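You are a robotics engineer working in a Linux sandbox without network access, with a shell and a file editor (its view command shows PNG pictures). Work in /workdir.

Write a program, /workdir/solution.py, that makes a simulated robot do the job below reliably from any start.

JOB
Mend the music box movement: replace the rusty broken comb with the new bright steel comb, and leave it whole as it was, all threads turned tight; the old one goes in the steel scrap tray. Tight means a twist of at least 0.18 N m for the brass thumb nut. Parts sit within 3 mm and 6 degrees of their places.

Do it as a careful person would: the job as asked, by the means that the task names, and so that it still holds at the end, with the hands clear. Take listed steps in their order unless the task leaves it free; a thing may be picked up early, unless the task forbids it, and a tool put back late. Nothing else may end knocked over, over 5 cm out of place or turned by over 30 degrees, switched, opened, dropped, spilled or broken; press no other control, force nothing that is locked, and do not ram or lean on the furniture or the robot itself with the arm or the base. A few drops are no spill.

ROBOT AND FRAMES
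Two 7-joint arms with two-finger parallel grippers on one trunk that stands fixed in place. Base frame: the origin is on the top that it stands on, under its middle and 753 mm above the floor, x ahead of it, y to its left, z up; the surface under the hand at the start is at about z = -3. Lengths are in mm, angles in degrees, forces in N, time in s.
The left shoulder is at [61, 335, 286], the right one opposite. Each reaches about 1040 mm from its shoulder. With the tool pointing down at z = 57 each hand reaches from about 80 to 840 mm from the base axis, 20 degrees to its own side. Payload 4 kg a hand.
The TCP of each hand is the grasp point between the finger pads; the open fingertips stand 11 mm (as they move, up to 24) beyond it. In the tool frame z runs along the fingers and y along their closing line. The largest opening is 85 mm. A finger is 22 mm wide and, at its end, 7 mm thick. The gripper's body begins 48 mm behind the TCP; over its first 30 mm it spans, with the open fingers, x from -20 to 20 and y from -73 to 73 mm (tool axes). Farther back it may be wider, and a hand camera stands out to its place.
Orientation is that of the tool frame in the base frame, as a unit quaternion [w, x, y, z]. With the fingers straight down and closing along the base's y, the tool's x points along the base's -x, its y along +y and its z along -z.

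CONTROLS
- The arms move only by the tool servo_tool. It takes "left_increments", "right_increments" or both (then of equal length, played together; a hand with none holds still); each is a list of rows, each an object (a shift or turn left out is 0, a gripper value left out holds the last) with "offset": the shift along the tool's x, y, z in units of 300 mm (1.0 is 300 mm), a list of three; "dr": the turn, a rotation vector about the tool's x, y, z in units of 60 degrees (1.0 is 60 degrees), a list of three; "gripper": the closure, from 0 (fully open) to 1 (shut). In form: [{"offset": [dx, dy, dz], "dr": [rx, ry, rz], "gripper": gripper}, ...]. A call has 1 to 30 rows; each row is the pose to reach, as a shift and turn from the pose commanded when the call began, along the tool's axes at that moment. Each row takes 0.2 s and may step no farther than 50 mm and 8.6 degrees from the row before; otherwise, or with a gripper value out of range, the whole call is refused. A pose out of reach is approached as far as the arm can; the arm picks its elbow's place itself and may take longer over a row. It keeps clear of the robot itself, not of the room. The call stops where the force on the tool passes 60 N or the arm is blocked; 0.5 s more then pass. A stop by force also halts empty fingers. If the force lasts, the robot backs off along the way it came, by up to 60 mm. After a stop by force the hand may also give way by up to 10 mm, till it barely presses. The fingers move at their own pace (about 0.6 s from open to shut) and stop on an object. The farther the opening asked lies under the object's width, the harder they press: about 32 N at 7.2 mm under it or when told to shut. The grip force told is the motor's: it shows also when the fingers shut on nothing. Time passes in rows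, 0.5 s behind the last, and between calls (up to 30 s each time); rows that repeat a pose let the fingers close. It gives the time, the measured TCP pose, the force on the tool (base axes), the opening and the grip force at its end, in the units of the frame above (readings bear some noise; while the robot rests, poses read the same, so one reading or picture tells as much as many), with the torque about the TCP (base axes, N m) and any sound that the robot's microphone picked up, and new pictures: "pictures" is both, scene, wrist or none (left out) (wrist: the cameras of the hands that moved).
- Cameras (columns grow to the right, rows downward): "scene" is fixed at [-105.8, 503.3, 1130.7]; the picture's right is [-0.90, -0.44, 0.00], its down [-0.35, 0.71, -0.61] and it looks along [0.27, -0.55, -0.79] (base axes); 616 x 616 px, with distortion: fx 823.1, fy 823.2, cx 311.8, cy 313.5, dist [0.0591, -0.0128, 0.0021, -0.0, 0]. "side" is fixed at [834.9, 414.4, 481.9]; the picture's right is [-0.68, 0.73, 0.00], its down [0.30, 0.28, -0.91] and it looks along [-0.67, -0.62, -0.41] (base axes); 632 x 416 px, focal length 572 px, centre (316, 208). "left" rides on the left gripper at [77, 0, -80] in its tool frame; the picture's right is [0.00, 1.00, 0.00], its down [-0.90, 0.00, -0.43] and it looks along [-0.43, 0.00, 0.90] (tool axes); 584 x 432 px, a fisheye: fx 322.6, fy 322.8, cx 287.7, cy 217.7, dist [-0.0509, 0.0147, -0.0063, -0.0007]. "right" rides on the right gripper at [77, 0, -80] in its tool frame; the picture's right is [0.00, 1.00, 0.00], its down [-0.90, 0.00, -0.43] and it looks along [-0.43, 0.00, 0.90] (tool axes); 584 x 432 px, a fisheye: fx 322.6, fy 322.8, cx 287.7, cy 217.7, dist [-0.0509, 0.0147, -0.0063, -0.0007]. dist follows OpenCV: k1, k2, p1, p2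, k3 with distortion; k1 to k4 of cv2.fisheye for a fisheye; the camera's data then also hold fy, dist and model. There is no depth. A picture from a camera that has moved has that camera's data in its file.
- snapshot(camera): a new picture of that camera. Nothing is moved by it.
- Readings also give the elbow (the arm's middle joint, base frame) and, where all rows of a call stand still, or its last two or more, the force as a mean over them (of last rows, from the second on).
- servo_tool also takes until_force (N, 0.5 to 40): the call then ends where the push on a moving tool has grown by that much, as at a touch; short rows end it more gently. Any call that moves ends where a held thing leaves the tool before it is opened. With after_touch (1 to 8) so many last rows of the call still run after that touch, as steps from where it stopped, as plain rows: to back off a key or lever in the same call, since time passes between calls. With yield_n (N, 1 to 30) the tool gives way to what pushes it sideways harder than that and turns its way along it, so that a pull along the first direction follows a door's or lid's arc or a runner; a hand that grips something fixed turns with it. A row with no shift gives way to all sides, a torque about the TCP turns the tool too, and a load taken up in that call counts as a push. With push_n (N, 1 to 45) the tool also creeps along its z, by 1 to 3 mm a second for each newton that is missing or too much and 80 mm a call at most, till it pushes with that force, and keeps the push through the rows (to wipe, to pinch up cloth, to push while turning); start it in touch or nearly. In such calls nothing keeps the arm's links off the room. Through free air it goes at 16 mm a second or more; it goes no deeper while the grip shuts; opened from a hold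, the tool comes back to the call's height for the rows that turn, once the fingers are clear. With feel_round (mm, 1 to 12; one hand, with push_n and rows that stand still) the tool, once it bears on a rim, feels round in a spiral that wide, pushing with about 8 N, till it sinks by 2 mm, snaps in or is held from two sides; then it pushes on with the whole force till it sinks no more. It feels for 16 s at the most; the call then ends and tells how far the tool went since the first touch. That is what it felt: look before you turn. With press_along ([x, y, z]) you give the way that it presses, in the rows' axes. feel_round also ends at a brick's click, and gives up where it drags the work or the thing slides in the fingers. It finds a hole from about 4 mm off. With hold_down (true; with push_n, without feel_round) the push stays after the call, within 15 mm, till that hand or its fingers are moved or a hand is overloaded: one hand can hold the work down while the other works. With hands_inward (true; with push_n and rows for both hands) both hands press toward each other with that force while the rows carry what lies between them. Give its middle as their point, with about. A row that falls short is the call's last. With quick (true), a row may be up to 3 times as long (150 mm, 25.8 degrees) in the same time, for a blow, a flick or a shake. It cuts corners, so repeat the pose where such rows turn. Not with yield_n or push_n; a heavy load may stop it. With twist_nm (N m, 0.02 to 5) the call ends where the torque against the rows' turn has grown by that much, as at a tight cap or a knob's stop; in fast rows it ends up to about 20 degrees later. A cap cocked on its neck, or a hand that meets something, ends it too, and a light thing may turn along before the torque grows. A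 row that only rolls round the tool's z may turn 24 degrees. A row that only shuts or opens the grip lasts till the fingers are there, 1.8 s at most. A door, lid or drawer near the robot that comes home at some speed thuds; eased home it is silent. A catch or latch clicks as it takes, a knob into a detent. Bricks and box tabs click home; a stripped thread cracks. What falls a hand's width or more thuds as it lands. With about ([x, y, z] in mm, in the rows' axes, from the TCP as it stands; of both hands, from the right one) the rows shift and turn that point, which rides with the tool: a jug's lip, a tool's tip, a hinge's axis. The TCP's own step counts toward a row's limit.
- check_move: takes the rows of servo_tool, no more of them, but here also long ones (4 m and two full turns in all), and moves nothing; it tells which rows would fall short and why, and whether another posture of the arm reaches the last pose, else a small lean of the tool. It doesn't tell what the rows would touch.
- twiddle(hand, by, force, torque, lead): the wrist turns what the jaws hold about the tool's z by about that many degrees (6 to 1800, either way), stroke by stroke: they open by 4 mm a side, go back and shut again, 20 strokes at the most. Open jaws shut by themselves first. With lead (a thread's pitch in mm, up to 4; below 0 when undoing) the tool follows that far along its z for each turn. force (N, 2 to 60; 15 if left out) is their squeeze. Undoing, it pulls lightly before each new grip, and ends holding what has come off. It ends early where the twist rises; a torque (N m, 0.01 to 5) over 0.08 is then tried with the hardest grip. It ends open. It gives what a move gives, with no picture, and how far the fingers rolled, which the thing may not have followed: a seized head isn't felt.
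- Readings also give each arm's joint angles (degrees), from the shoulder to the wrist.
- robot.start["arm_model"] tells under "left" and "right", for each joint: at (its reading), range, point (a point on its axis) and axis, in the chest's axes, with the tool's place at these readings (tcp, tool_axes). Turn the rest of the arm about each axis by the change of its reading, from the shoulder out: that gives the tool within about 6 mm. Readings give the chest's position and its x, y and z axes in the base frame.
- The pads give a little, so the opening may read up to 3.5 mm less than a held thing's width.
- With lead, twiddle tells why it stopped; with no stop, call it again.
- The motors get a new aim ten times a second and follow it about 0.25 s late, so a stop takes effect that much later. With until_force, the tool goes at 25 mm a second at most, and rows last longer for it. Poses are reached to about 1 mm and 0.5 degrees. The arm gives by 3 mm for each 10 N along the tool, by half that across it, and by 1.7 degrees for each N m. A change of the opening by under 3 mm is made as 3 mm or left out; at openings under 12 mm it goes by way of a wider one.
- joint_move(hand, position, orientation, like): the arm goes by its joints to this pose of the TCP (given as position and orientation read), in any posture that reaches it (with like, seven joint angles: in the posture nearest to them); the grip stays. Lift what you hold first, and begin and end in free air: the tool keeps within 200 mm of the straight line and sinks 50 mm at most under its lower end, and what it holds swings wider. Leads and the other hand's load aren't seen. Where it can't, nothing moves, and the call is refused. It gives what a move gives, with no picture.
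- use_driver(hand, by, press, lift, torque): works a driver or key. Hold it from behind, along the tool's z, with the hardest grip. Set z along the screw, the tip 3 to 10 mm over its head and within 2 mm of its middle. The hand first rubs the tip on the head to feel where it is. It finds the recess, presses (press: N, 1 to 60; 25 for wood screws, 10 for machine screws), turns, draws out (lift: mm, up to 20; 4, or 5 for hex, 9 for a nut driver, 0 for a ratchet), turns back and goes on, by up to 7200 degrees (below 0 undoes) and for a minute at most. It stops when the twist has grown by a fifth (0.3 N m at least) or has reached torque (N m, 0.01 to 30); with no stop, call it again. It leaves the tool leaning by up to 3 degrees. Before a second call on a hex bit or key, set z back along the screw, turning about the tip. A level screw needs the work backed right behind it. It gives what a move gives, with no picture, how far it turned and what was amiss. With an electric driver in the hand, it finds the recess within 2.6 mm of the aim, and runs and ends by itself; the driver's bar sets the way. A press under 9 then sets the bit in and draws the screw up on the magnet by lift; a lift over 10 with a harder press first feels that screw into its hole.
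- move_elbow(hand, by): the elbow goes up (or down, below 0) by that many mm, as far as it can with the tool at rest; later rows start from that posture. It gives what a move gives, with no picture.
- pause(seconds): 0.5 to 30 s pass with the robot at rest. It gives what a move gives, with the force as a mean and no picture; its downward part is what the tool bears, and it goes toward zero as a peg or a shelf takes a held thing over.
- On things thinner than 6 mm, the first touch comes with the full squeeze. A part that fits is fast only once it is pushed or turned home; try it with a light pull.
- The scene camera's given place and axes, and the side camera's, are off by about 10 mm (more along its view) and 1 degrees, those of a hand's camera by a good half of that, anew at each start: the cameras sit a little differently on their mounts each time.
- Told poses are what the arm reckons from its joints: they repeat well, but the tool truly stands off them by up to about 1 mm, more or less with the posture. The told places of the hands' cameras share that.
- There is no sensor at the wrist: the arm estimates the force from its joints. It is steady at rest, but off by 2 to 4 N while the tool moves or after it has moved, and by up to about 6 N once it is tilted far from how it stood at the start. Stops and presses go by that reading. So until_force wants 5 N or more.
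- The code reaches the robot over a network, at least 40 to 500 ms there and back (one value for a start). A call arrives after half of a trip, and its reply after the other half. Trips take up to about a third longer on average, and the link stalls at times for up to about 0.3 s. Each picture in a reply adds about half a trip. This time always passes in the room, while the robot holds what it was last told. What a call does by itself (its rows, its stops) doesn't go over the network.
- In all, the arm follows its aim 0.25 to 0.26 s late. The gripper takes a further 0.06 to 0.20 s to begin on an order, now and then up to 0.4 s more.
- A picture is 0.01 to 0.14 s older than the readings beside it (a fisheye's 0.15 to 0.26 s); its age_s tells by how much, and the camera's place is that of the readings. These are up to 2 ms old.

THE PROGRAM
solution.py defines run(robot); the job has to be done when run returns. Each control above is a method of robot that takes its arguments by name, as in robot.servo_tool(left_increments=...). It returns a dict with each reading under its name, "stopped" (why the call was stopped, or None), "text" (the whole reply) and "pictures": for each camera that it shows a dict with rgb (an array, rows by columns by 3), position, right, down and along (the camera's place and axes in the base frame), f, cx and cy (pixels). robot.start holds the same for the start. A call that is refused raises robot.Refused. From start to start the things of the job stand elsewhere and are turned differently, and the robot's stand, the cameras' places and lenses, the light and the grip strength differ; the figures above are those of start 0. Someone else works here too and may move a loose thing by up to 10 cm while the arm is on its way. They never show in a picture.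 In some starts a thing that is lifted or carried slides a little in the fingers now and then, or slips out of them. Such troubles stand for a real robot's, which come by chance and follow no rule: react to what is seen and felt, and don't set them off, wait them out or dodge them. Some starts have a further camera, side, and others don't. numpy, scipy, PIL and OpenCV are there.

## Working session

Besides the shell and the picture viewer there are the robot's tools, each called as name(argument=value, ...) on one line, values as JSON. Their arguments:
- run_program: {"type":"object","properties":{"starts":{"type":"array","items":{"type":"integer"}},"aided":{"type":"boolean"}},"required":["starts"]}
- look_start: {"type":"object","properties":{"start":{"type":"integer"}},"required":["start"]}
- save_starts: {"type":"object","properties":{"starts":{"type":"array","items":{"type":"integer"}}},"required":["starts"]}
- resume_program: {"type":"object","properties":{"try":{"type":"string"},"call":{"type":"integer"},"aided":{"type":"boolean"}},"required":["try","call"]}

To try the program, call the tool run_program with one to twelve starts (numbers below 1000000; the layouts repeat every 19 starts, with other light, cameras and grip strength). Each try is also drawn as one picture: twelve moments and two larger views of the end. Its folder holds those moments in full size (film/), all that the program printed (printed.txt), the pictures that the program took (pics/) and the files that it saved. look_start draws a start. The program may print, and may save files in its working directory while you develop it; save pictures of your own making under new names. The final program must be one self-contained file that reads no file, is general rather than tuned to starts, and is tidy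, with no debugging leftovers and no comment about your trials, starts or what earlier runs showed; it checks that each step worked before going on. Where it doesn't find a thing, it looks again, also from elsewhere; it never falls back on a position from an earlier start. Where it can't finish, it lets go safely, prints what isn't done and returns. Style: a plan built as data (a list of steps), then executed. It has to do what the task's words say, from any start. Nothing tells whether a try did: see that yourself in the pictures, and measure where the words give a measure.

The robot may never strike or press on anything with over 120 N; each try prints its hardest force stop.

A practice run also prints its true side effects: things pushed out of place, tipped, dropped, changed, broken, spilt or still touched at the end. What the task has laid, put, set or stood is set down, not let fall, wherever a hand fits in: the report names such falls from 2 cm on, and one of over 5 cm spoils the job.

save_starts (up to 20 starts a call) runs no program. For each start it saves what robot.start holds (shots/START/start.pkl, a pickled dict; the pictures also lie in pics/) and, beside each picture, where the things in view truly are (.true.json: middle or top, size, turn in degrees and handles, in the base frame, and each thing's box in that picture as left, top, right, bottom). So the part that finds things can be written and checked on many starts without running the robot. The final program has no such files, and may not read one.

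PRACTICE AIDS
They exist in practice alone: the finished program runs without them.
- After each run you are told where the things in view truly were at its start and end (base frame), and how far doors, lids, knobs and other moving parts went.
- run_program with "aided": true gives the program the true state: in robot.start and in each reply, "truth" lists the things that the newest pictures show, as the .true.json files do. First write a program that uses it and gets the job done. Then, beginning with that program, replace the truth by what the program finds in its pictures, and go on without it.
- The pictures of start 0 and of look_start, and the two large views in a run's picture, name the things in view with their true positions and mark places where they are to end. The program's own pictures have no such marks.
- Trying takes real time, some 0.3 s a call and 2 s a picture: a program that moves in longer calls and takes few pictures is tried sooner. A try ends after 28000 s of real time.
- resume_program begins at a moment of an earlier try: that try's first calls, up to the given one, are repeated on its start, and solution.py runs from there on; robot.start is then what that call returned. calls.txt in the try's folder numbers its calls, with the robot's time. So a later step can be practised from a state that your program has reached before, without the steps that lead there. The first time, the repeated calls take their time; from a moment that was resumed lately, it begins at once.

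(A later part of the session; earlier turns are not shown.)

run_program(starts=[0,1,3,7,8,17], aided=true)

```text
start 0: the program ran to its end; ended at 653 s after 397 calls; force stops 1, the hardest at 60 N; side effects: none; picture: runs/013_start0/film.png
truly, at the start (base frame, mm): music box movement middle [262.0, -36.0, 42.0], turned -100.0 degrees; bright steel comb middle [273.0, 111.0, 10.0], turned 93.0 degrees; black clamp bar middle [233.0, -30.0, 60.0], turned -100.0 degrees; brass thumb nut middle [233.0, -30.0, 72.0], turned -100.0 degrees; rusty broken comb middle [246.0, -33.0, 50.0], turned -100.0 degrees; steel scrap tray top [209.0, -219.0, 9.0], turned -100.0 degrees; blue model chapel middle [607.0, -377.0, 79.0], turned 80.0 degrees; yellow model bakery middle [626.0, -265.0, 67.0], turned 80.0 degrees; music box movement leaflet middle [468.0, -122.0, 130.0], turned -100.0 degrees; red model lodge middle [683.0, 54.0, 69.0], turned 80.0 degrees; green model mill middle [703.0, 165.0, 72.0], turned 80.0 degrees; red project board middle [262.0, -36.0, 1.0], turned -100.0 degrees; white plug middle [695.0, -439.0, 12.0], turned 80.0 degrees; white plug middle [716.0, -324.0, 12.0], turned 80.0 degrees; black light hub middle [655.0, -106.0, 31.0], turned 80.0 degrees; white plug middle [726.0, -266.0, 12.0], turned 80.0 degrees
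truly, at the end (base frame, mm): music box movement middle [251.0, -43.0, 42.0], turned -100.0 degrees; bright steel comb middle [235.0, -40.0, 50.0], turned -100.0 degrees; black clamp bar middle [222.0, -38.0, 60.0], turned -100.0 degrees; brass thumb nut middle [222.0, -37.0, 72.0], turned 34.0 degrees; rusty broken comb middle [210.0, -219.0, 14.0], turned 171.0 degrees; steel scrap tray top [209.0, -219.0, 9.0], turned -100.0 degrees; blue model chapel middle [607.0, -377.0, 79.0], turned 80.0 degrees; steel scrap tray middle [209.0, -219.0, 14.0], turned -100.0 degrees; music box movement leaflet middle [468.0, -122.0, 130.0], turned -100.0 degrees; yellow model bakery middle [626.0, -265.0, 67.0], turned 80.0 degrees
Setback: the old comb slipped out of the fingers
Setback: the fingers missed the new comb
The comb is replaced and the nut is tight.

start 1: the program ran to its end; ended at 991 s after 626 calls; force stops 0; side effects: none; picture: runs/013_start1/film.png
truly, at the start (base frame, mm): music box movement middle [261.0, -45.0, 42.0], turned -97.0 degrees; bright steel comb middle [191.0, 127.0, 10.0], turned 104.0 degrees; black clamp bar middle [231.0, -42.0, 60.0], turned -97.0 degrees; brass thumb nut middle [231.0, -42.0, 72.0], turned -97.0 degrees; rusty broken comb middle [245.0, -43.0, 50.0], turned -97.0 degrees; steel scrap tray top [219.0, -232.0, 9.0], turned -97.0 degrees; yellow model bakery middle [633.0, -262.0, 66.0], turned 82.0 degrees; music box movement leaflet middle [482.0, -87.0, 129.0], turned -97.0 degrees; blue model chapel middle [618.0, -374.0, 78.0], turned 82.0 degrees; black light hub middle [655.0, -101.0, 31.0], turned 82.0 degrees; steel scrap tray middle [219.0, -232.0, 14.0], turned -97.0 degrees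; red project board middle [261.0, -45.0, 1.0], turned -97.0 degrees; brown project board middle [760.0, -116.0, 16.0], turned 82.0 degrees; green model mill middle [692.0, 171.0, 71.0], turned 82.0 degrees
truly, at the end (base frame, mm): music box movement middle [261.0, -44.0, 42.0], turned -96.0 degrees; bright steel comb middle [245.0, -42.0, 50.0], turned -96.0 degrees; black clamp bar middle [232.0, -41.0, 60.0], turned -95.0 degrees; brass thumb nut middle [232.0, -41.0, 72.0], turned 11.0 degrees; rusty broken comb middle [219.0, -232.0, 14.0], turned 174.0 degrees; steel scrap tray top [219.0, -231.0, 9.0], turned -97.0 degrees; steel scrap tray middle [219.0, -231.0, 14.0], turned -97.0 degrees; blue model chapel middle [618.0, -374.0, 78.0], turned 82.0 degrees; yellow model bakery middle [633.0, -262.0, 66.0], turned 82.0 degrees; music box movement leaflet middle [482.0, -87.0, 129.0], turned -97.0 degrees
The comb is replaced and the nut is tight.

start 3: the program ran to its end; ended at 354 s after 227 calls; force stops 0; side effects: none; picture: runs/013_start3/film.png
truly, at the start (base frame, mm): music box movement middle [273.0, -13.0, 39.0], turned -95.0 degrees; bright steel comb middle [194.0, 235.0, 8.0], turned -15.0 degrees; black clamp bar middle [243.0, -10.0, 57.0], turned -95.0 degrees; brass thumb nut middle [243.0, -10.0, 69.0], turned -95.0 degrees; rusty broken comb middle [256.0, -11.0, 48.0], turned -95.0 degrees; steel scrap tray top [235.0, -200.0, 6.0], turned -95.0 degrees; music box movement leaflet middle [492.0, 24.0, 127.0], turned -94.0 degrees; yellow model bakery middle [655.0, -210.0, 64.0], turned 85.0 degrees; blue model chapel middle [645.0, -323.0, 76.0], turned 85.0 degrees; red model lodge middle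 [685.0, 113.0, 66.0], turned 85.0 degrees; green model mill middle [695.0, 225.0, 69.0], turned 85.0 degrees; red project board middle [273.0, -13.0, -2.0], turned -95.0 degrees; black light hub middle [670.0, -49.0, 28.0], turned 85.0 degrees; steel scrap tray middle [235.0, -200.0, 11.0], turned -95.0 degrees; white plug middle [749.0, -261.0, 9.0], turned 85.0 degrees
truly, at the end (base frame, mm): music box movement middle [275.0, -12.0, 39.0], turned -93.0 degrees; bright steel comb middle [193.0, 235.0, 7.0], turned -14.0 degrees; black clamp bar middle [321.0, 205.0, 7.0], turned -5.0 degrees; brass thumb nut middle [276.0, 147.0, 10.0], turned 50.0 degrees; rusty broken comb middle [236.0, -201.0, 12.0], turned 175.0 degrees; steel scrap tray top [236.0, -200.0, 6.0], turned -95.0 degrees; red project board middle [273.0, -13.0, -2.0], turned -95.0 degrees; music box movement leaflet middle [492.0, 24.0, 127.0], turned -94.0 degrees; steel scrap tray middle [236.0, -200.0, 11.0], turned -95.0 degrees
Setback: the right arm did not get through
Setback: the right arm did not get through
Setback: the right arm did not get through
Setback: the right arm did not get through
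Setback: the right arm did not get through
Setback: the right arm did not get through
Setback: the right arm did not get through
Not done: fit the new comb; fit the clamp bar; put the thumb nut on; run the thumb nut down; tighten the thumb nut; leave the movement in its place
Setback: the right arm did not get through
Setback: the right arm did not get through
Setback: the right arm did not get through
Setback: the right arm did not get through
Setback: the right arm did not get through
Setback: the right arm did not get through
Setback: the right arm did not get through

start 7: the program ran to its end; ended at 506 s after 309 calls; force stops 0; side effects: none; picture: runs/013_start7/film.png
truly, at the start (base frame, mm): music box movement middle [218.0, -5.0, 38.0], turned -105.0 degrees; bright steel comb middle [151.0, 171.0, 4.0], turned -170.0 degrees; black clamp bar middle [189.0, 2.0, 57.0], turned -105.0 degrees; brass thumb nut middle [189.0, 2.0, 69.0], turned -105.0 degrees; rusty broken comb middle [202.0, -1.0, 47.0], turned -105.0 degrees; steel scrap tray top [150.0, -184.0, 5.0], turned -105.0 degrees; music box movement leaflet middle [430.0, -69.0, 126.0], turned -104.0 degrees; yellow model bakery middle [563.0, -263.0, 63.0], turned 75.0 degrees; red model lodge middle [645.0, 51.0, 66.0], turned 75.0 degrees; black light hub middle [604.0, -106.0, 27.0], turned 75.0 degrees; green model mill middle [673.0, 160.0, 68.0], turned 75.0 degrees; blue model chapel middle [535.0, -372.0, 75.0], turned 75.0 degrees; red project board middle [218.0, -5.0, -3.0], turned -105.0 degrees; brown project board middle [706.0, -132.0, 12.0], turned 75.0 degrees; steel scrap tray middle [150.0, -184.0, 10.0], turned -105.0 degrees
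truly, at the end (base frame, mm): music box movement middle [219.0, -1.0, 38.0], turned -100.0 degrees; bright steel comb middle [203.0, 2.0, 47.0], turned -101.0 degrees; black clamp bar middle [189.0, 4.0, 57.0], turned -99.0 degrees; brass thumb nut middle [143.0, 5.0, 13.0], turned -136.0 degrees; rusty broken comb middle [152.0, -184.0, 11.0], turned 166.0 degrees; steel scrap tray top [151.0, -184.0, 5.0], turned -105.0 degrees; blue model chapel middle [535.0, -372.0, 75.0], turned 75.0 degrees; yellow model bakery middle [563.0, -263.0, 63.0], turned 75.0 degrees; white plug middle [618.0, -441.0, 8.0], turned 75.0 degrees
Setback: the fingers missed the nut
Setback: the fingers missed the nut
Setback: the fingers missed the nut
Setback: the fingers missed the nut
Setback: the fingers missed the nut
Setback: the fingers missed the nut
Setback: the fingers missed the nut
Not done: run the thumb nut down; tighten the thumb nut; leave the movement in its place

start 8: the program ran to its end; ended at 571 s after 385 calls; force stops 0; side effects: none; picture: runs/013_start8/film.png
truly, at the start (base frame, mm): music box movement middle [289.0, 10.0, 38.0], turned -85.0 degrees; bright steel comb middle [156.0, 179.0, 1.0], turned 66.0 degrees; black clamp bar middle [259.0, 7.0, 56.0], turned -85.0 degrees; brass thumb nut middle [259.0, 7.0, 68.0], turned -85.0 degrees; rusty broken comb middle [272.0, 8.0, 46.0], turned -85.0 degrees; steel scrap tray top [286.0, -181.0, 5.0], turned -85.0 degrees; music box movement leaflet middle [512.0, 0.0, 125.0], turned -85.0 degrees; blue model chapel middle [711.0, -227.0, 74.0], turned 95.0 degrees; yellow model bakery middle [701.0, -114.0, 62.0], turned 95.0 degrees; steel scrap tray middle [286.0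, -181.0, 10.0], turned -85.0 degrees; red model lodge middle [671.0, 208.0, 65.0], turned 95.0 degrees; green model mill middle [660.0, 321.0, 67.0], turned 95.0 degrees; black light hub middle [686.0, 47.0, 27.0], turned 95.0 degrees; red project board middle [289.0, 10.0, -3.0], turned -85.0 degrees
truly, at the end (base frame, mm): music box movement middle [285.0, 10.0, 38.0], turned -84.0 degrees; bright steel comb middle [269.0, 7.0, 46.0], turned -85.0 degrees; black clamp bar middle [256.0, 6.0, 56.0], turned -84.0 degrees; brass thumb nut middle [255.0, 6.0, 68.0], turned 13.0 degrees; rusty broken comb middle [286.0, -181.0, 10.0], turned -174.0 degrees; steel scrap tray top [286.0, -181.0, 5.0], turned -85.0 degrees; steel scrap tray middle [286.0, -181.0, 10.0], turned -85.0 degrees
The comb is replaced and the nut is tight.

start 17: the program ran to its end; ended at 709 s after 490 calls; force stops 0; side effects: none; picture: runs/013_start17/film.png
truly, at the start (base frame, mm): music box movement middle [275.0, -58.0, 37.0], turned -100.0 degrees; bright steel comb middle [206.0, 106.0, 7.0], turned -87.0 degrees; black clamp bar middle [246.0, -53.0, 56.0], turned -100.0 degrees; brass thumb nut middle [246.0, -52.0, 68.0], turned -100.0 degrees; rusty broken comb middle [259.0, -55.0, 46.0], turned -100.0 degrees; steel scrap tray top [221.0, -241.0, 4.0], turned -100.0 degrees; blue model chapel middle [619.0, -400.0, 74.0], turned 80.0 degrees; yellow model bakery middle [639.0, -289.0, 62.0], turned 80.0 degrees; music box movement leaflet middle [493.0, -85.0, 125.0], turned -101.0 degrees; red project board middle [275.0, -58.0, -4.0], turned -100.0 degrees; white plug middle [707.0, -462.0, 7.0], turned 80.0 degrees; white plug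 middle [728.0, -348.0, 7.0], turned 80.0 degrees; steel scrap tray middle [221.0, -241.0, 9.0], turned -100.0 degrees; black light hub middle [668.0, -129.0, 26.0], turned 80.0 degrees
truly, at the end (base frame, mm): music box movement middle [274.0, -59.0, 37.0], turned -99.0 degrees; bright steel comb middle [258.0, -57.0, 46.0], turned -99.0 degrees; black clamp bar middle [245.0, -55.0, 56.0], turned -99.0 degrees; brass thumb nut middle [245.0, -55.0, 68.0], turned 5.0 degrees; rusty broken comb middle [221.0, -242.0, 10.0], turned 170.0 degrees; steel scrap tray top [222.0, -241.0, 4.0], turned -100.0 degrees; steel scrap tray middle [222.0, -241.0, 9.0], turned -100.0 degrees; blue model chapel middle [619.0, -400.0, 74.0], turned 80.0 degrees; yellow model bakery middle [639.0, -289.0, 62.0], turned 80.0 degrees
solution.py:373: RuntimeWarning: overflow encountered in square
  self.near_spot = np.exp(-(cv2.distanceTransform(free, cv2.DIST_L2, 3) / 3) ** 2)
The comb is replaced and the nut is tight.
```

```bash
cd /workdir && ls && ls runs | tail -30 && wc -l src/*.py && cat lg.sh
```

```text
aided1.py
base.py
build.py
dbg.py
dev.py
ed.py
ev.py
geo.py
lg.sh
mont.py
pics
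runs
shots
solution.py
src
start0
t1.py
t2.py
t3.py
t4.py
t5.py
t6.py
t7.py
t8.py
t9.py
tab.py
tr.py
v
008_start3
008_start7
008_start8
009_start0
009_start1
009_start11
009_start16
009_start2
009_start4
009_start6
009_start9
010_start2
011_start0
011_start1
011_start11
011_start14
011_start16
011_start4
011_start6
011_start9
012_start1
012_start3
012_start4
012_start6
013_start0
013_start1
013_start17
013_start3
013_start7
013_start8
  161 src/a_geo.py
  144 src/b_shapes.py
  271 src/c_see.py
  127 src/d_arm.py
  200 src/e_bench.py
  421 src/f_job.py
 1324 total
#!/bin/bash
# brief digest of runs
for d in "$@"; do echo "== $d"; grep -E 'SETBACK|Traceback|Error' $d/log.txt | cut -c1-140 | head -12
grep 'turn_nut \[ *[0-9]*\. ' $d/log.txt | sed -E 's/.*twist (\S+) drag (\S+).*/\1/' | tr '\n' ' '; echo " feel: $(grep -c feel_round $d/log.txt) end: $(tail -1 $d/log.txt | cut -c1-7)"
grep recognise $d/log.txt | sed -E 's/.*recognise (\S+).* v([0-9-]+) (\S+).*/\1:\2:\3/' | tr '\n' ' ' | cut -c1-420; echo; done
```

```bash
cd /workdir && cat src/a_geo.py src/b_shapes.py
```

```text
"""Replace the broken comb of a music box movement.

Things are found by fitting their edges and holes to pictures of the hand cameras.
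Lengths are in mm, angles in degrees, poses are 4 x 4 matrices in the base frame.
"""
from contextlib import contextmanager, suppress
from copy import copy
from functools import lru_cache
from itertools import combinations, cycle, islice, product
from operator import itemgetter

import cv2
import numpy as np
from numpy.linalg import inv, norm
from scipy.ndimage import maximum_filter1d
from scipy.spatial.transform import Rotation


class Setback(Exception):
    """A step did not work out and has to be begun again."""


class Stuck(Setback):
    """A part does not come off the stud."""


# ---------------------------------------------------------------- geometry

def pose(shift=(0, 0, 0), turn=(0, 0, 0)):
    """The pose of a shift and a rotation vector."""
    T = np.eye(4)
    T[:3, :3] = cv2.Rodrigues(np.radians(np.array(turn, float)))[0]
    T[:3, 3] = shift
    return T


def about_y(angle):
    return pose(turn=(0, angle, 0))


def about_z(angle):
    return pose(turn=(0, 0, angle))


def raised(T, by):
    return pose((0, 0, by)) @ T


def swung(T, turn):
    """The pose turned about its own origin by a rotation vector of the outer frame."""
    return pose(T[:3, 3], turn) @ pose(-T[:3, 3]) @ T


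def turn_of(T):
    return Rotation.from_matrix(T[:3, :3]).as_rotvec(degrees=True)


def turned(T, vectors):
    return vectors @ np.swapaxes(T[..., :3, :3], -1, -2)


def placed(T, points):
    return turned(T, np.atleast_2d(points)) + T[..., None, :3, 3]


def unit(v):
    return v / np.maximum(norm(v, axis=-1, keepdims=True), 1e-9)


def wrap(angle, middle=0):
    return (angle - middle + 180) % 360 - 180 + middle


def bearing(v):
    return np.degrees(np.arctan2(v[..., 1], v[..., 0]))


def tilt_of(T):
    return np.degrees(np.arccos(np.clip(T[..., 2, 2], -1, 1)))


def lean_of(T):
    """The rotation vector that takes the vertical to the z axis of T."""
    axis = np.cross((0, 0, 1), T[:3, 2])
    return unit(axis if norm(axis) > 1e-6 else T[:3, 1]) * tilt_of(T)


def yaw_of(T):
    return np.degrees(np.arctan2(T[..., 1, 0] - T[..., 0, 1], T[..., 0, 0] + T[..., 1, 1]))


def apart(A, B):
    """The level distance between two poses."""
    return norm((A - B)[..., :2, 3], axis=-1)


DOWN = np.diag([-1.0, 1, -1, 1])


def tool_at(place, yaw, pitch=0):
    """A pose with the fingers down; at yaw 0 the hand camera is on the -x side."""
    return pose(place, (0, 0, yaw)) @ DOWN @ about_y(pitch)


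# ---------------------------------------------------------------- shapes

class Prism:
    """A convex upright prism over an outline that runs anticlockwise."""

    def __init__(self, outline, low, high):
        self.low, self.high = low, high
        self.corners = np.c_[outline, np.zeros(len(outline))]
        self.sides = np.roll(self.corners, -1, 0) - self.corners
        self.outward = unit(np.cross(self.sides, (0, 0, 1)))
        self.normals = np.vstack([self.outward, (0, 0, 1), (0, 0, -1)])
        self.offsets = np.r_[(self.outward * self.corners).sum(1), high, -low]

    def gap(self, points):
        """About how far the points lie outside; below 0 inside."""
        return (points @ self.normals.T - self.offsets).max(-1)

    def hides(self, points, eye, margin):
        """Whether the prism, grown by margin, lies between the eye and each point."""
        out = points @ self.normals.T - self.offsets - margin
        rate = (eye - points) @ self.normals.T + 1e-9
        enter = np.where(rate < 0, -out / rate, 0).max(-1)
        leave = np.where(rate > 0, -out / rate, 1).min(-1)
        return enter < leave

    def rim(self, top, spacing):
        """Rows of point, tangent and the normals of the two faces, round the top or the foot."""
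        lengths = norm(self.sides, axis=1)
        ends = np.cumsum(lengths)
        along = np.arange(spacing / 2, ends[-1], spacing)
        k = np.searchsorted(ends, along)
        tangents = unit(self.sides)[k]
        points = self.corners[k] + tangents * (along - (ends - lengths)[k])[:, None]
        points[:, 2] = self.high if top else self.low
        face = np.tile((0, 0, 1 if top else -1), (len(k), 1))
        return np.stack([points, tangents, face, self.outward[k]], 1)

    def edges(self, spacing):
        """Like rim, for all the edges."""
        posts = [(corner + (0, 0, z), (0, 0, 1), self.outward[k - 1], self.outward[k])
                 for k, corner in enumerate(self.corners)
                 for z in np.arange(self.low + spacing, self.high - 1, spacing)]
        return np.vstack([self.rim(True, spacing), self.rim(False, spacing),
                          np.reshape(posts, (-1, 4, 3))])


def block(x, y, z, chamfer=0):
    (x0, x1), (y0, y1), c = x, sorted(y), chamfer
    outline = [(x0 + c, y0), (x1 - c, y0), (x1, y0 + c), (x1, y1 - c),
               (x1 - c, y1), (x0 + c, y1), (x0, y1 - c), (x0, y0 + c)]
    return Prism(outline if c else outline[::2], *z)


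def disc(radius, z, middle=(0, 0), sides=16):
    a = np.arange(sides) * 2 * np.pi / sides
    return Prism(radius * np.c_[np.cos(a), np.sin(a)] + middle, *z)


def roller(radius, y, x, z):
    """A cylinder that lies along y; only its room counts, not its edges."""
    solid = disc(radius, y, (x, -z), 12)
    solid.normals = turned(pose(turn=(-90, 0, 0)), solid.normals)
    return solid


class Thing:
    """A rigid thing: the room it takes, the edges that show of it, and its pose once found."""

    holes = np.zeros((0, 2, 3))

    def __init__(self, name, solids, edges=None, at=None, contrast=0, tint=(0, 0)):
        self.name, self.solids, self.edges, self.pose = name, solids, edges, at
        self.contrast = contrast    # 1: lighter than what is round it, -1: darker, 0: either
        self.tint = tint            # its tones of red over green and of green over blue

    def gap(self, points):
        local = placed(inv(self.pose), points)
        return min(solid.gap(local).min() for solid in self.solids)

    def hides(self, points, eye, margin):
        local = placed(inv(self.pose), np.vstack([points, eye]))
        return np.any([solid.hides(local[:-1], local[-1], margin) for solid in self.solids], 0)


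class Part(Thing):
    """A part that goes on the stud: origin under its middle hole, y along its row of holes."""

    def __init__(self, name, solids, holes, seat, grips, twins, warmth):
        edges = np.vstack([solid.edges(2.5) for solid in solids])
        joined = sum(solid.gap(edges[:, 0]) < 0.1 for solid in solids) > 1
        super().__init__(name, solids, edges[~joined])
        self.height = solids[0].high
        self.holes = np.array([((0, y, z), (0, 0, side)) for y in holes
                               for z, side in ((self.height, 1), (0, -1))], float)
        self.round = len(holes) == 1
        self.seat = seat        # height of its underside in the finished movement
        self.grips = grips      # (turn of the closing line about z, width, height of the grip)
        self.twins = twins      # (pose in its own frame in which it fits as well, drawback)
        self.warmth = warmth    # range of (red - blue) / (red + blue) on its faces
        self.lost = False       # whether its pose is only a guess

    def plainest(self, found):
        """Of the poses in which it looks as in the one found, the most upright and least turned."""
        if self.round:
            lean = lean_of(found)
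            return pose(found[:3, 3], lean) @ about_z(bearing(lean) - 90)
        if len(self.twins) > 1 and tilt_of(found) > 90:
            found = found @ pose((0, 0, self.height), (0, 180, 0))
        return min((found @ twin for twin, _ in self.twins), key=lambda T: norm(turn_of(inv(self.pose) @ T)))

    def resting(self, spot, turn):
        """Its pose when it is turned so and set in the middle of a spot."""
        points = turned(turn, self.edges[:, 0])
        x, y, _ = (points.min(0) + points.max(0)) / 2
        return spot @ pose((-x, -y, -points[:, 2].min())) @ turn

    def grasps(self):
        """Its poses in the tool frame for all the ways to take it, their widths and drawbacks."""
        ways = [(inv(tool_at((0, 0, height), turn + flip, pitch)
                     @ pose((aside, 0, height - 1.5 - short - tip_reach(width)))),
                 width, 4 * short + 3 * abs(aside) + 0.5 * abs(width - self.grips[0][1]))
                for (turn, width, height), flip, pitch, short, aside
                in product(self.grips, (0, 180), range(-180, 180, 15), (0, 2, 4), (0, -7, 7))]
        return [np.array(column) for column in zip(*ways)]


STUD_TOP = 74
DOWEL_Y = 16.5
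THREAD_TURNS = 6
THREAD_LEAD = 1.0
THREAD_LENGTH = THREAD_TURNS * THREAD_LEAD
NUT_WIDTH = 26


def make_parts():
    comb = [block((-11, 11), (-26, 26), (0, 11)), block((11, 38), (-25, 25), (9, 11))]
    nut = [disc(13.5, (4, 15)), disc(8, (0, 4))]
    bar = [block((-10, 10), (-25, 25), (0, 9), 2)]
    row = (-DOWEL_Y, 0, DOWEL_Y)
    spun = [(about_z(yaw), 0) for yaw in range(0, 360, 30)]
    same = spun[:1]
    return [Part("nut", nut, [0], 60, [(turn, NUT_WIDTH, 7) for turn in range(0, 180, 45)], spun, (0.08, 1)),
            Part("bar", bar, row, 51, [(0, 50, 4.5), (90, 20, 4.5)], same + [(about_z(180), 50)], (-1, 0.25)),
            Part("old comb", comb, row, 40, [(0, 52, 5.5)], same, (0.25, 1)),
            Part("new comb", comb, row, 40, [(0, 52, 5.5)], same, (-1, 0.25))]


def make_movement():
    """Origin on the board under the stud, x toward the pinned cylinder."""
    base = block((-35, 95), (-85, 85), (0, 20))
    plate = block((-20, 80), (-73, 73), (20, 23))
    works = [block((-12, 12), (-26, 26), (23, 40)), disc(2.5, (40, STUD_TOP), sides=6),
             disc(1.7, (40, 57), (0, DOWEL_Y), 4), disc(1.7, (40, 57), (0, -DOWEL_Y), 4),
             roller(13.5, (-33, 33), 52, 49), block((44, 60), (-42, 42), (23, 57)),
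             roller(19, (46, 70), 52, 49), roller(20, (-53, -46), 52, 49),
             block((46, 74), (-74, -54), (23, 68))]
    return Thing("movement", [base, plate, *works], plate.rim(True, 3), contrast=1, tint=(0.17, 0.85))


def make_board():
    slab = block((-100, 100), (-280, 280), (-8, 0))
    table = block((-900, 900), (-900, 900), (-60, -8))
    inlay = block((-92, 92), (-272, 272), (-8, 0))
    return Thing("board", [slab, table], inlay.rim(True, 10), contrast=-1, tint=(0.45, -0.05))


def make_tray():
    walls = [block((-50, 50), (s * 51, s * 55), (0, 18)) for s in (-1, 1)]
    walls += [block(x, (-55, 55), (0, 18)) for x in ((-50, -46), (46, 50))]
    rim = block((-50, 50), (-55, 55), (0, 18), 4).rim(True, 4)
    return Thing("tray", [block((-50, 50), (-55, 55), (0, 4)), *walls], rim, contrast=1)


def make_fixtures(board):
    """The room that the hands keep out of: the leaflet behind the board, and the robot's own feet."""
    leaflet = block((0, 400), (-450, 450), (-100, 400))
    feet = [disc(70, (-20, 110), (10, 0)), disc(60, (-20, 330), (60, 335)), disc(60, (-20, 330), (60, -335))]
    return [Thing("leaflet", [leaflet], at=board.pose @ pose((112, 0, 0), (0, 30, 0))),
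            Thing("robot", feet, at=np.eye(4))]


def tip_reach(opening):
    """How far the fingertips stand beyond the TCP."""
    return np.interp(opening, (0, 27, 40, 52, 62, 75, 85), (23.7, 23.6, 22.4, 20.6, 18.2, 14.4, 10.5))


def hand_solids(opening):
    """The fingers and the gripper's body in the tool frame."""
    tip, y = tip_reach(opening), opening / 2
    fingers = [solid for s in (-1, 1) for solid in (
        block((-11, 11), (s * y, s * (y + 7.5)), (tip - 20, tip)),
        block((-11, 11), (s * y, s * (y + 12)), (tip - 38, tip - 20)),
        block((-18, 18), (s * max(y - 14, 0), s * (y + 32)), (-48, tip - 38)))]
    return [*fingers, block((-20, 20), (-73, 73), (-78, -48))]


@lru_cache(maxsize=None)
def hand_skin(opening):
    """Points on the edges of the gripper, its camera and the wrist, in the tool frame."""
    behind = [disc(48, (-330, -90), sides=8), block((20, 100), (-28, 28), (-125, -68))]
    return np.vstack([solid.edges(4 if solid.high > -20 else 12)[:, 0] for solid in hand_solids(opening) + behind])
```

```bash
cd /workdir && cat src/d_arm.py
```

```text
# ---------------------------------------------------------------- arms

WIDE_OPEN = 85


class Arm:
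    """An arm with its gripper and camera, moved by poses in the base frame."""

    def __init__(self, robot, side):
        self.robot, self.side = robot, side
        self.sign = 1 if side == "left" else -1
        self.shoulder = np.array((61, 335 * self.sign, 286))
        self.mount = Mount()
        self.calibrated = False
        self.load = None        # the part in the fingers
        self.hold = None        # its pose in the tool frame
        self.width = None       # the opening at which it was gripped
        self.read(robot.start)
        self.aim = self.pose

    def read(self, reply):
        turn = Rotation.from_quat(np.roll(reply[f"{self.side}_orientation"], -1))
        self.pose = pose(reply[f"{self.side}_position"], turn.as_rotvec(degrees=True))
        self.opening = reply[f"{self.side}_gripper_width"]

    def look(self):
        picture = self.robot.snapshot(camera=self.side)["pictures"][self.side]
        return View(picture, self.mount, Thing("hand", hand_solids(self.opening), at=self.pose))

    def twist(self):
        """The torque on the tool about the vertical."""
        return np.mean([self.robot.pause(seconds=0.5)[f"{self.side}_ft_torque"][2] for _ in range(3)])

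    def easy_yaw(self, tools):
        """The yaw from which the wrist can roll equally far both ways at these places."""
        return bearing(self.shoulder - tools[..., :3, 3]) - 20 * self.sign

    def above(self, target, turn=0):
        """The tool pointing down at the place of a pose, turned from its easiest yaw."""
        return tool_at(target[:3, 3], self.easy_yaw(target) + turn)

    def strain(self, tools):
        """How awkward these tool poses are; infinite where the arm should not go."""
        roll = abs(wrap(yaw_of(tools @ DOWN) - self.easy_yaw(tools)))
        tilt = tilt_of(tools @ DOWN)
        wrist = tools[..., :3, 3] - 315 * tools[..., :3, 2]
        cramped = norm(wrist - self.shoulder, axis=-1) < 285
        return np.where(cramped | (roll > 140) | (tilt > 62), np.inf, tilt + (roll / 35) ** 2)

    def path(self, targets, step, turn):
        """Poses from the present aim through the targets that never wind the wrist up."""
        poses = []
        for ends in zip([self.aim, *targets], targets):
            middle = self.easy_yaw(ends[0])
            a, b = (np.r_[T[:3, 3], lean_of(T @ DOWN), wrap(yaw_of(T @ DOWN), wrap(self.easy_yaw(T), middle))]
                    for T in ends)
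            shift, lean, roll = (norm(change) for change in np.split(b - a, (3, 6)))
            count = int(max(shift / step, (lean + roll) / turn)) + 2
            poses += [pose(v[:3], v[3:6]) @ about_z(v[6]) @ DOWN for v in np.linspace(a, b, count)[1:]]
        return poses

    def rows(self, poses, opening=None):
        grip = {} if opening is None else {"gripper": float(1 - min(opening, WIDE_OPEN) / WIDE_OPEN)}
        rows = [{"offset": (step[:3, 3] / 300).tolist(), "dr": (turn_of(step) / 60).tolist(), **grip}
                for step in inv(self.aim) @ poses]
        return {f"{self.side}_increments": rows}

    def reaches(self, targets):
        poses = self.path(targets, 400, 45)[:30]
        return "every row is in reach" in self.robot.check_move(**self.rows(poses))["text"]

    def servo(self, poses, opening=None, **limits):
        """Plays the poses in one call and tells whether the tool got to the last."""
        reply = self.robot.servo_tool(**self.rows(poses, opening), **limits)
        self.read(reply)
        miss = inv(poses[-1]) @ self.pose
        arrived = not reply["stopped"] and norm(miss[:3, 3]) < 6 and norm(turn_of(miss)) < 4
        as_asked = arrived and "push_n" not in limits and "out of reach" not in reply["text"]
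        self.aim = poses[-1] if as_asked else self.pose
        if self.load:
            part = self.load
            part.pose = self.pose @ self.hold
            if self.opening < self.width - 8 or "left the tool" in str(reply["stopped"]):
                self.load, part.lost = None, True
                raise Setback(f"the {part.name} slipped out of the fingers")
        return arrived

    def glide(self, targets, opening=None, step=40, **limits):
        """Goes through the targets and tells whether nothing stopped the tool."""
        poses = self.path(targets, step, 8)
        return all(self.servo(poses[k:k + 20], opening, **limits) for k in range(0, len(poses), 20))

    def move(self, *targets, opening=None, step=40):
        if not self.glide(targets, opening, step):
            raise Setback(f"the {self.side} arm did not get through")

    def touch(self, target, step=1.5):
        """Goes gently toward the target and tells whether it met something."""
        return not self.glide([target], step=step, until_force=6)

    def settle(self, target):
        """Goes to the target and takes out what the tool stays off it."""
        for _ in range(3):
            self.move(target, step=10)
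            if apart(self.pose, target) < 0.35:
                return
            self.aim = self.pose

    def roll(self, angle, sink=0, step=20, **limits):
        """Turns the tool clockwise, as seen from behind, by less than half a turn."""
        shares = np.linspace(0, 1, int(abs(angle) / step) + 2)[1:]
        return self.servo([self.aim @ pose((0, 0, sink * s), (0, 0, angle * s)) for s in shares], **limits)

    def grip(self, opening):
        self.servo([self.aim], opening)

    def unwind(self, target):
        """Goes to the target by the joints, into a posture with the elbow up and the wrist free."""
        swing = -self.sign * bearing(target[:3, 3] - self.shoulder)
        roll = -self.sign * wrap(yaw_of(target @ DOWN) - self.easy_yaw(target))
        like = np.array((swing - 15 - 0.2 * roll, 25, -25 - 0.28 * roll, 110, 15, 50, 0.82 * roll))
        turn = np.roll(Rotation.from_matrix(target[:3, :3]).as_quat(), 1)
        self.read(self.robot.joint_move(hand=self.side, position=target[:3, 3].tolist(),
                                        orientation=turn.tolist(), like=like.tolist()))
        self.aim = self.pose
```

```bash
cd /workdir && cat src/e_bench.py
```

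```text
# ---------------------------------------------------------------- the bench

CLEAR = 125     # height of the TCP over the board at which the hand passes over everything


class Bench:
    """What is known of the things on the bench, and the ways to find it out."""

    def __init__(self, robot):
        self.left, self.right = Arm(robot, "left"), Arm(robot, "right")
        self.arm = self.right       # the one that is over the bench
        self.movement, self.board, self.tray = make_movement(), make_board(), make_tray()
        self.parts = {part.name: part for part in make_parts()}
        self.fixtures = []
        self.home = None            # where the movement stood at first
        self.adrift = False         # whether the movement or the tray has to be found anew
        self.lookouts = cycle([(270, -90, 290), (260, -10, 300), (250, 50, 280)])

    @property
    def floor(self):
        return self.movement.pose[2, 3]

    def things(self, *but):
        parts = [part for part in self.parts.values() if not part.lost]
        return [thing for thing in (self.movement, self.board, self.tray, *parts, *self.fixtures)
                if thing.pose is not None and thing not in but]

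    def room(self, points, *but):
        return min(thing.gap(points) for thing in self.things(*but))

    def on_stud(self, part):
        return (part is not self.arm.load and part.pose is not None and tilt_of(part.pose) < 20
                and apart(part.pose, self.movement.pose) < 4 and part.pose[2, 3] < self.floor + STUD_TOP)

    def lowest(self, tool, margin):
        """The tool let down from above till the hand or its load is within margin of something."""
        arm = self.arm
        points = hand_skin(round(arm.opening) if arm.load else WIDE_OPEN)
        if arm.load:
            points = np.vstack([points, placed(arm.hold, np.vstack([arm.load.edges[:, 0], arm.load.holes[:, 0]]))])
        tool = raised(tool, self.floor + CLEAR - tool[2, 3])
        for _ in range(10):
            tool = raised(tool, -max(self.room(placed(tool, points), arm.load) - margin, 0))
        return tool

    def rise(self):
        """Draws the hand back along its fingers, then up over everything."""
        if self.arm.aim[2, 3] < self.floor + CLEAR - 3:
            back = self.arm.aim @ pose((0, 0, -15))
            self.arm.move(back, raised(back, max(self.floor + CLEAR - back[2, 3], 0)), step=20)

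    def travel(self, target, opening=WIDE_OPEN):
        self.rise()
        self.arm.move(raised(target, max(self.floor + CLEAR - target[2, 3], 0)), target, opening=opening)

    def park(self):
        arm = self.arm
        self.rise()
        arm.move(tool_at((280, 100 * arm.sign, 230), 90 * arm.sign), parked(arm))

    def use(self, arm):
        """Brings this arm over the bench in place of the other."""
        if arm is not self.arm:
            self.park()
            self.arm = arm
            arm.move(tool_at((300, 120 * arm.sign, 300), 90 * arm.sign), opening=WIDE_OPEN)
            arm.unwind(self.movement.pose @ tool_at((30, 0, 220), 90 * arm.sign))
        if not arm.calibrated:
            self.calibrate([], FLAT)

    def use_arm_for(self, *places):
        """Changes arms if only the other one can point down on all these places."""
        def slack(arm):
            return min(300, *(apart(place, pose(arm.shoulder)) for place in places))

        self.use(max((self.arm, self.right, self.left), key=slack))

    def overview(self):
        """A picture from high up, each time from another place."""
        self.arm.move(tool_at(np.multiply(next(self.lookouts), (1, -self.arm.sign, 1)), 0, 12))
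        return self.arm.look()

    def find_large(self, thing, view, floor, give=FLAT):
        """Finds the board, the movement or the tray in an overview."""
        others = [] if thing is self.movement or self.movement.pose is None else [self.movement]
        before = thing.pose
        sweep(thing, view, floor, self.board if thing is self.movement else None)
        fit(thing, [view], others, give, (6, 3, 2))
        if likeness(thing, thing.pose, [view], others) < 0.45:
            thing.pose = before
            raise Setback(f"the {thing.name} is not to be seen")

    def calibrate(self, views, give):
        """Looks at the movement from three sides, and fits the camera's mount along with it."""
        arm, movement = self.arm, self.movement
        for place, yaw, pitch in (((30, 0, 125), 0, 25), ((0, 0, 120), 90, 0), ((0, 0, 120), 180, 0)):
            arm.move(movement.pose @ tool_at(place, yaw * arm.sign, pitch), opening=WIDE_OPEN)
            views.append(arm.look())
        ties = []
        for view in views:
            seeming = copy(movement)
            sweep(seeming, view, self.floor, self.board)
            fit(seeming, [view], [], UPRIGHT, (8, 4, 2))
            ties += view.match(seeming, [], 3)
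        with self.stack_following():
            fit(movement, views, [], give, (30, 10, 6, 3, 2), arm.mount, ties)
        arm.calibrated = likeness(movement, movement.pose, views, []) > 0.68
        if not arm.calibrated:
            arm.mount.pose = np.eye(4)
            raise Setback("the pictures of the movement do not agree")

    @contextmanager
    def stack_following(self):
        """Keeps the parts on the stud with the movement while its pose is corrected."""
        stack = [(part, inv(self.movement.pose) @ part.pose) for part in self.parts.values() if self.on_stud(part)]
        yield
        for part, local in stack:
            part.pose = self.movement.pose @ local

    def track(self, thing, views):
        """Follows the movement or the tray, which may have slid or turned."""
        others, fits = self.things(thing), []
        for afresh in (False, True):
            seeming = copy(thing)
            if afresh:
                sweep(seeming, views[-1], self.floor)
            fit(seeming, views, others, FLAT, (8, 4, 2))
            fits.append((likeness(seeming, seeming.pose, views, others), seeming.pose))
            if fits[-1][0] > 0.68:
                break
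        score, found = max(fits, key=itemgetter(0))
        self.adrift = score < 0.5 or apart(found, thing.pose) > 20
        if self.adrift:
            raise Setback(f"the {thing.name} is not where it was")
        with self.stack_following():
            thing.pose = found

    def recognise(self, part, views, guesses=()):
        """The likeness and the pose of the part in these pictures."""
        others = self.things(part)
        poses = [*guesses, *poses_on_holes(part, np.reshape(
            [hole for hole in find_holes(views, self.floor)
             if self.room(hole, part, self.movement, self.board, self.tray) > 2], (-1, 3)))]
        score, found = best_fit(part, poses, views, others)
        if score and min(tilt_of(found), 180 - tilt_of(found)) < 7:
            lean = lean_of(found)
            level = swung(found, unit(lean) * 180 * round(norm(lean) / 180) - lean)
            flat_score, flat = best_fit(part, [level], views, others, UPRIGHT)
            if flat_score > score - 0.05:
                score, found = flat_score, flat
        return score, part.plainest(found) if score else None

    def stud_poses(self, part):
        """The poses that the part may have after falling back over the stud."""
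        yaws = (0,) if part.round else range(-90, 90, 6)
        return [self.movement.pose @ pose((0, 0, z), (0, 0, yaw))
                for z in range(part.seat, STUD_TOP, 2) for yaw in yaws]

    def look_for(self, part, place):
        """Looks down on a place from more and more sides till the part shows clearly."""
        self.use_arm_for(place)
        arm, views = self.arm, []
        vantages = [self.lowest(arm.above(place, turn), 25) for turn in (30, -30, -80, -125, 80, 125)]
        vantages = [tool for tool in vantages if self.room(placed(tool, hand_skin(WIDE_OPEN))) > 20]
        height = max([self.floor + 60, *(tool[2, 3] for tool in vantages)])
        for tool, enough in zip(vantages, np.linspace(0.68, 0.45, len(vantages))):
            with suppress(Setback):
                (arm.move if views and apart(arm.aim, tool) < 5 else self.travel)(raised(tool, height - tool[2, 3]))
            views.append(arm.look())
            if len(views) < 2:
                continue
            guesses = [] if part.lost else [part.pose]
            if apart(place, self.movement.pose) < 40:
                self.track(self.movement, views)
                guesses += self.stud_poses(part)
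            score, found = self.recognise(part, views, guesses)
            if score > enough:
                return found
        return None

    def locate(self, part):
        """Finds the part where it was last seen, or else anywhere on the bench."""
        rounds = [self.board.pose @ pose((x, y, 0)) for x, y in
                  ((-70, 0), (-50, 140), (-40, 250), (40, 140), (40, -140), (-50, -140), (-40, -250))]
        for place in [part.pose, *sorted(rounds, key=lambda place: apart(place, part.pose))]:
            found = self.look_for(part, place)
            if found is not None and apart(found, place) > 35:
                part.pose, part.lost = found, False
                found = self.look_for(part, found)
            part.lost = found is None
            if not part.lost:
                part.pose = found
                return
        raise Setback(f"the {part.name} is not to be seen")


def parked(arm):
    return tool_at((340, 420 * arm.sign, 350), 90 * arm.sign)
```

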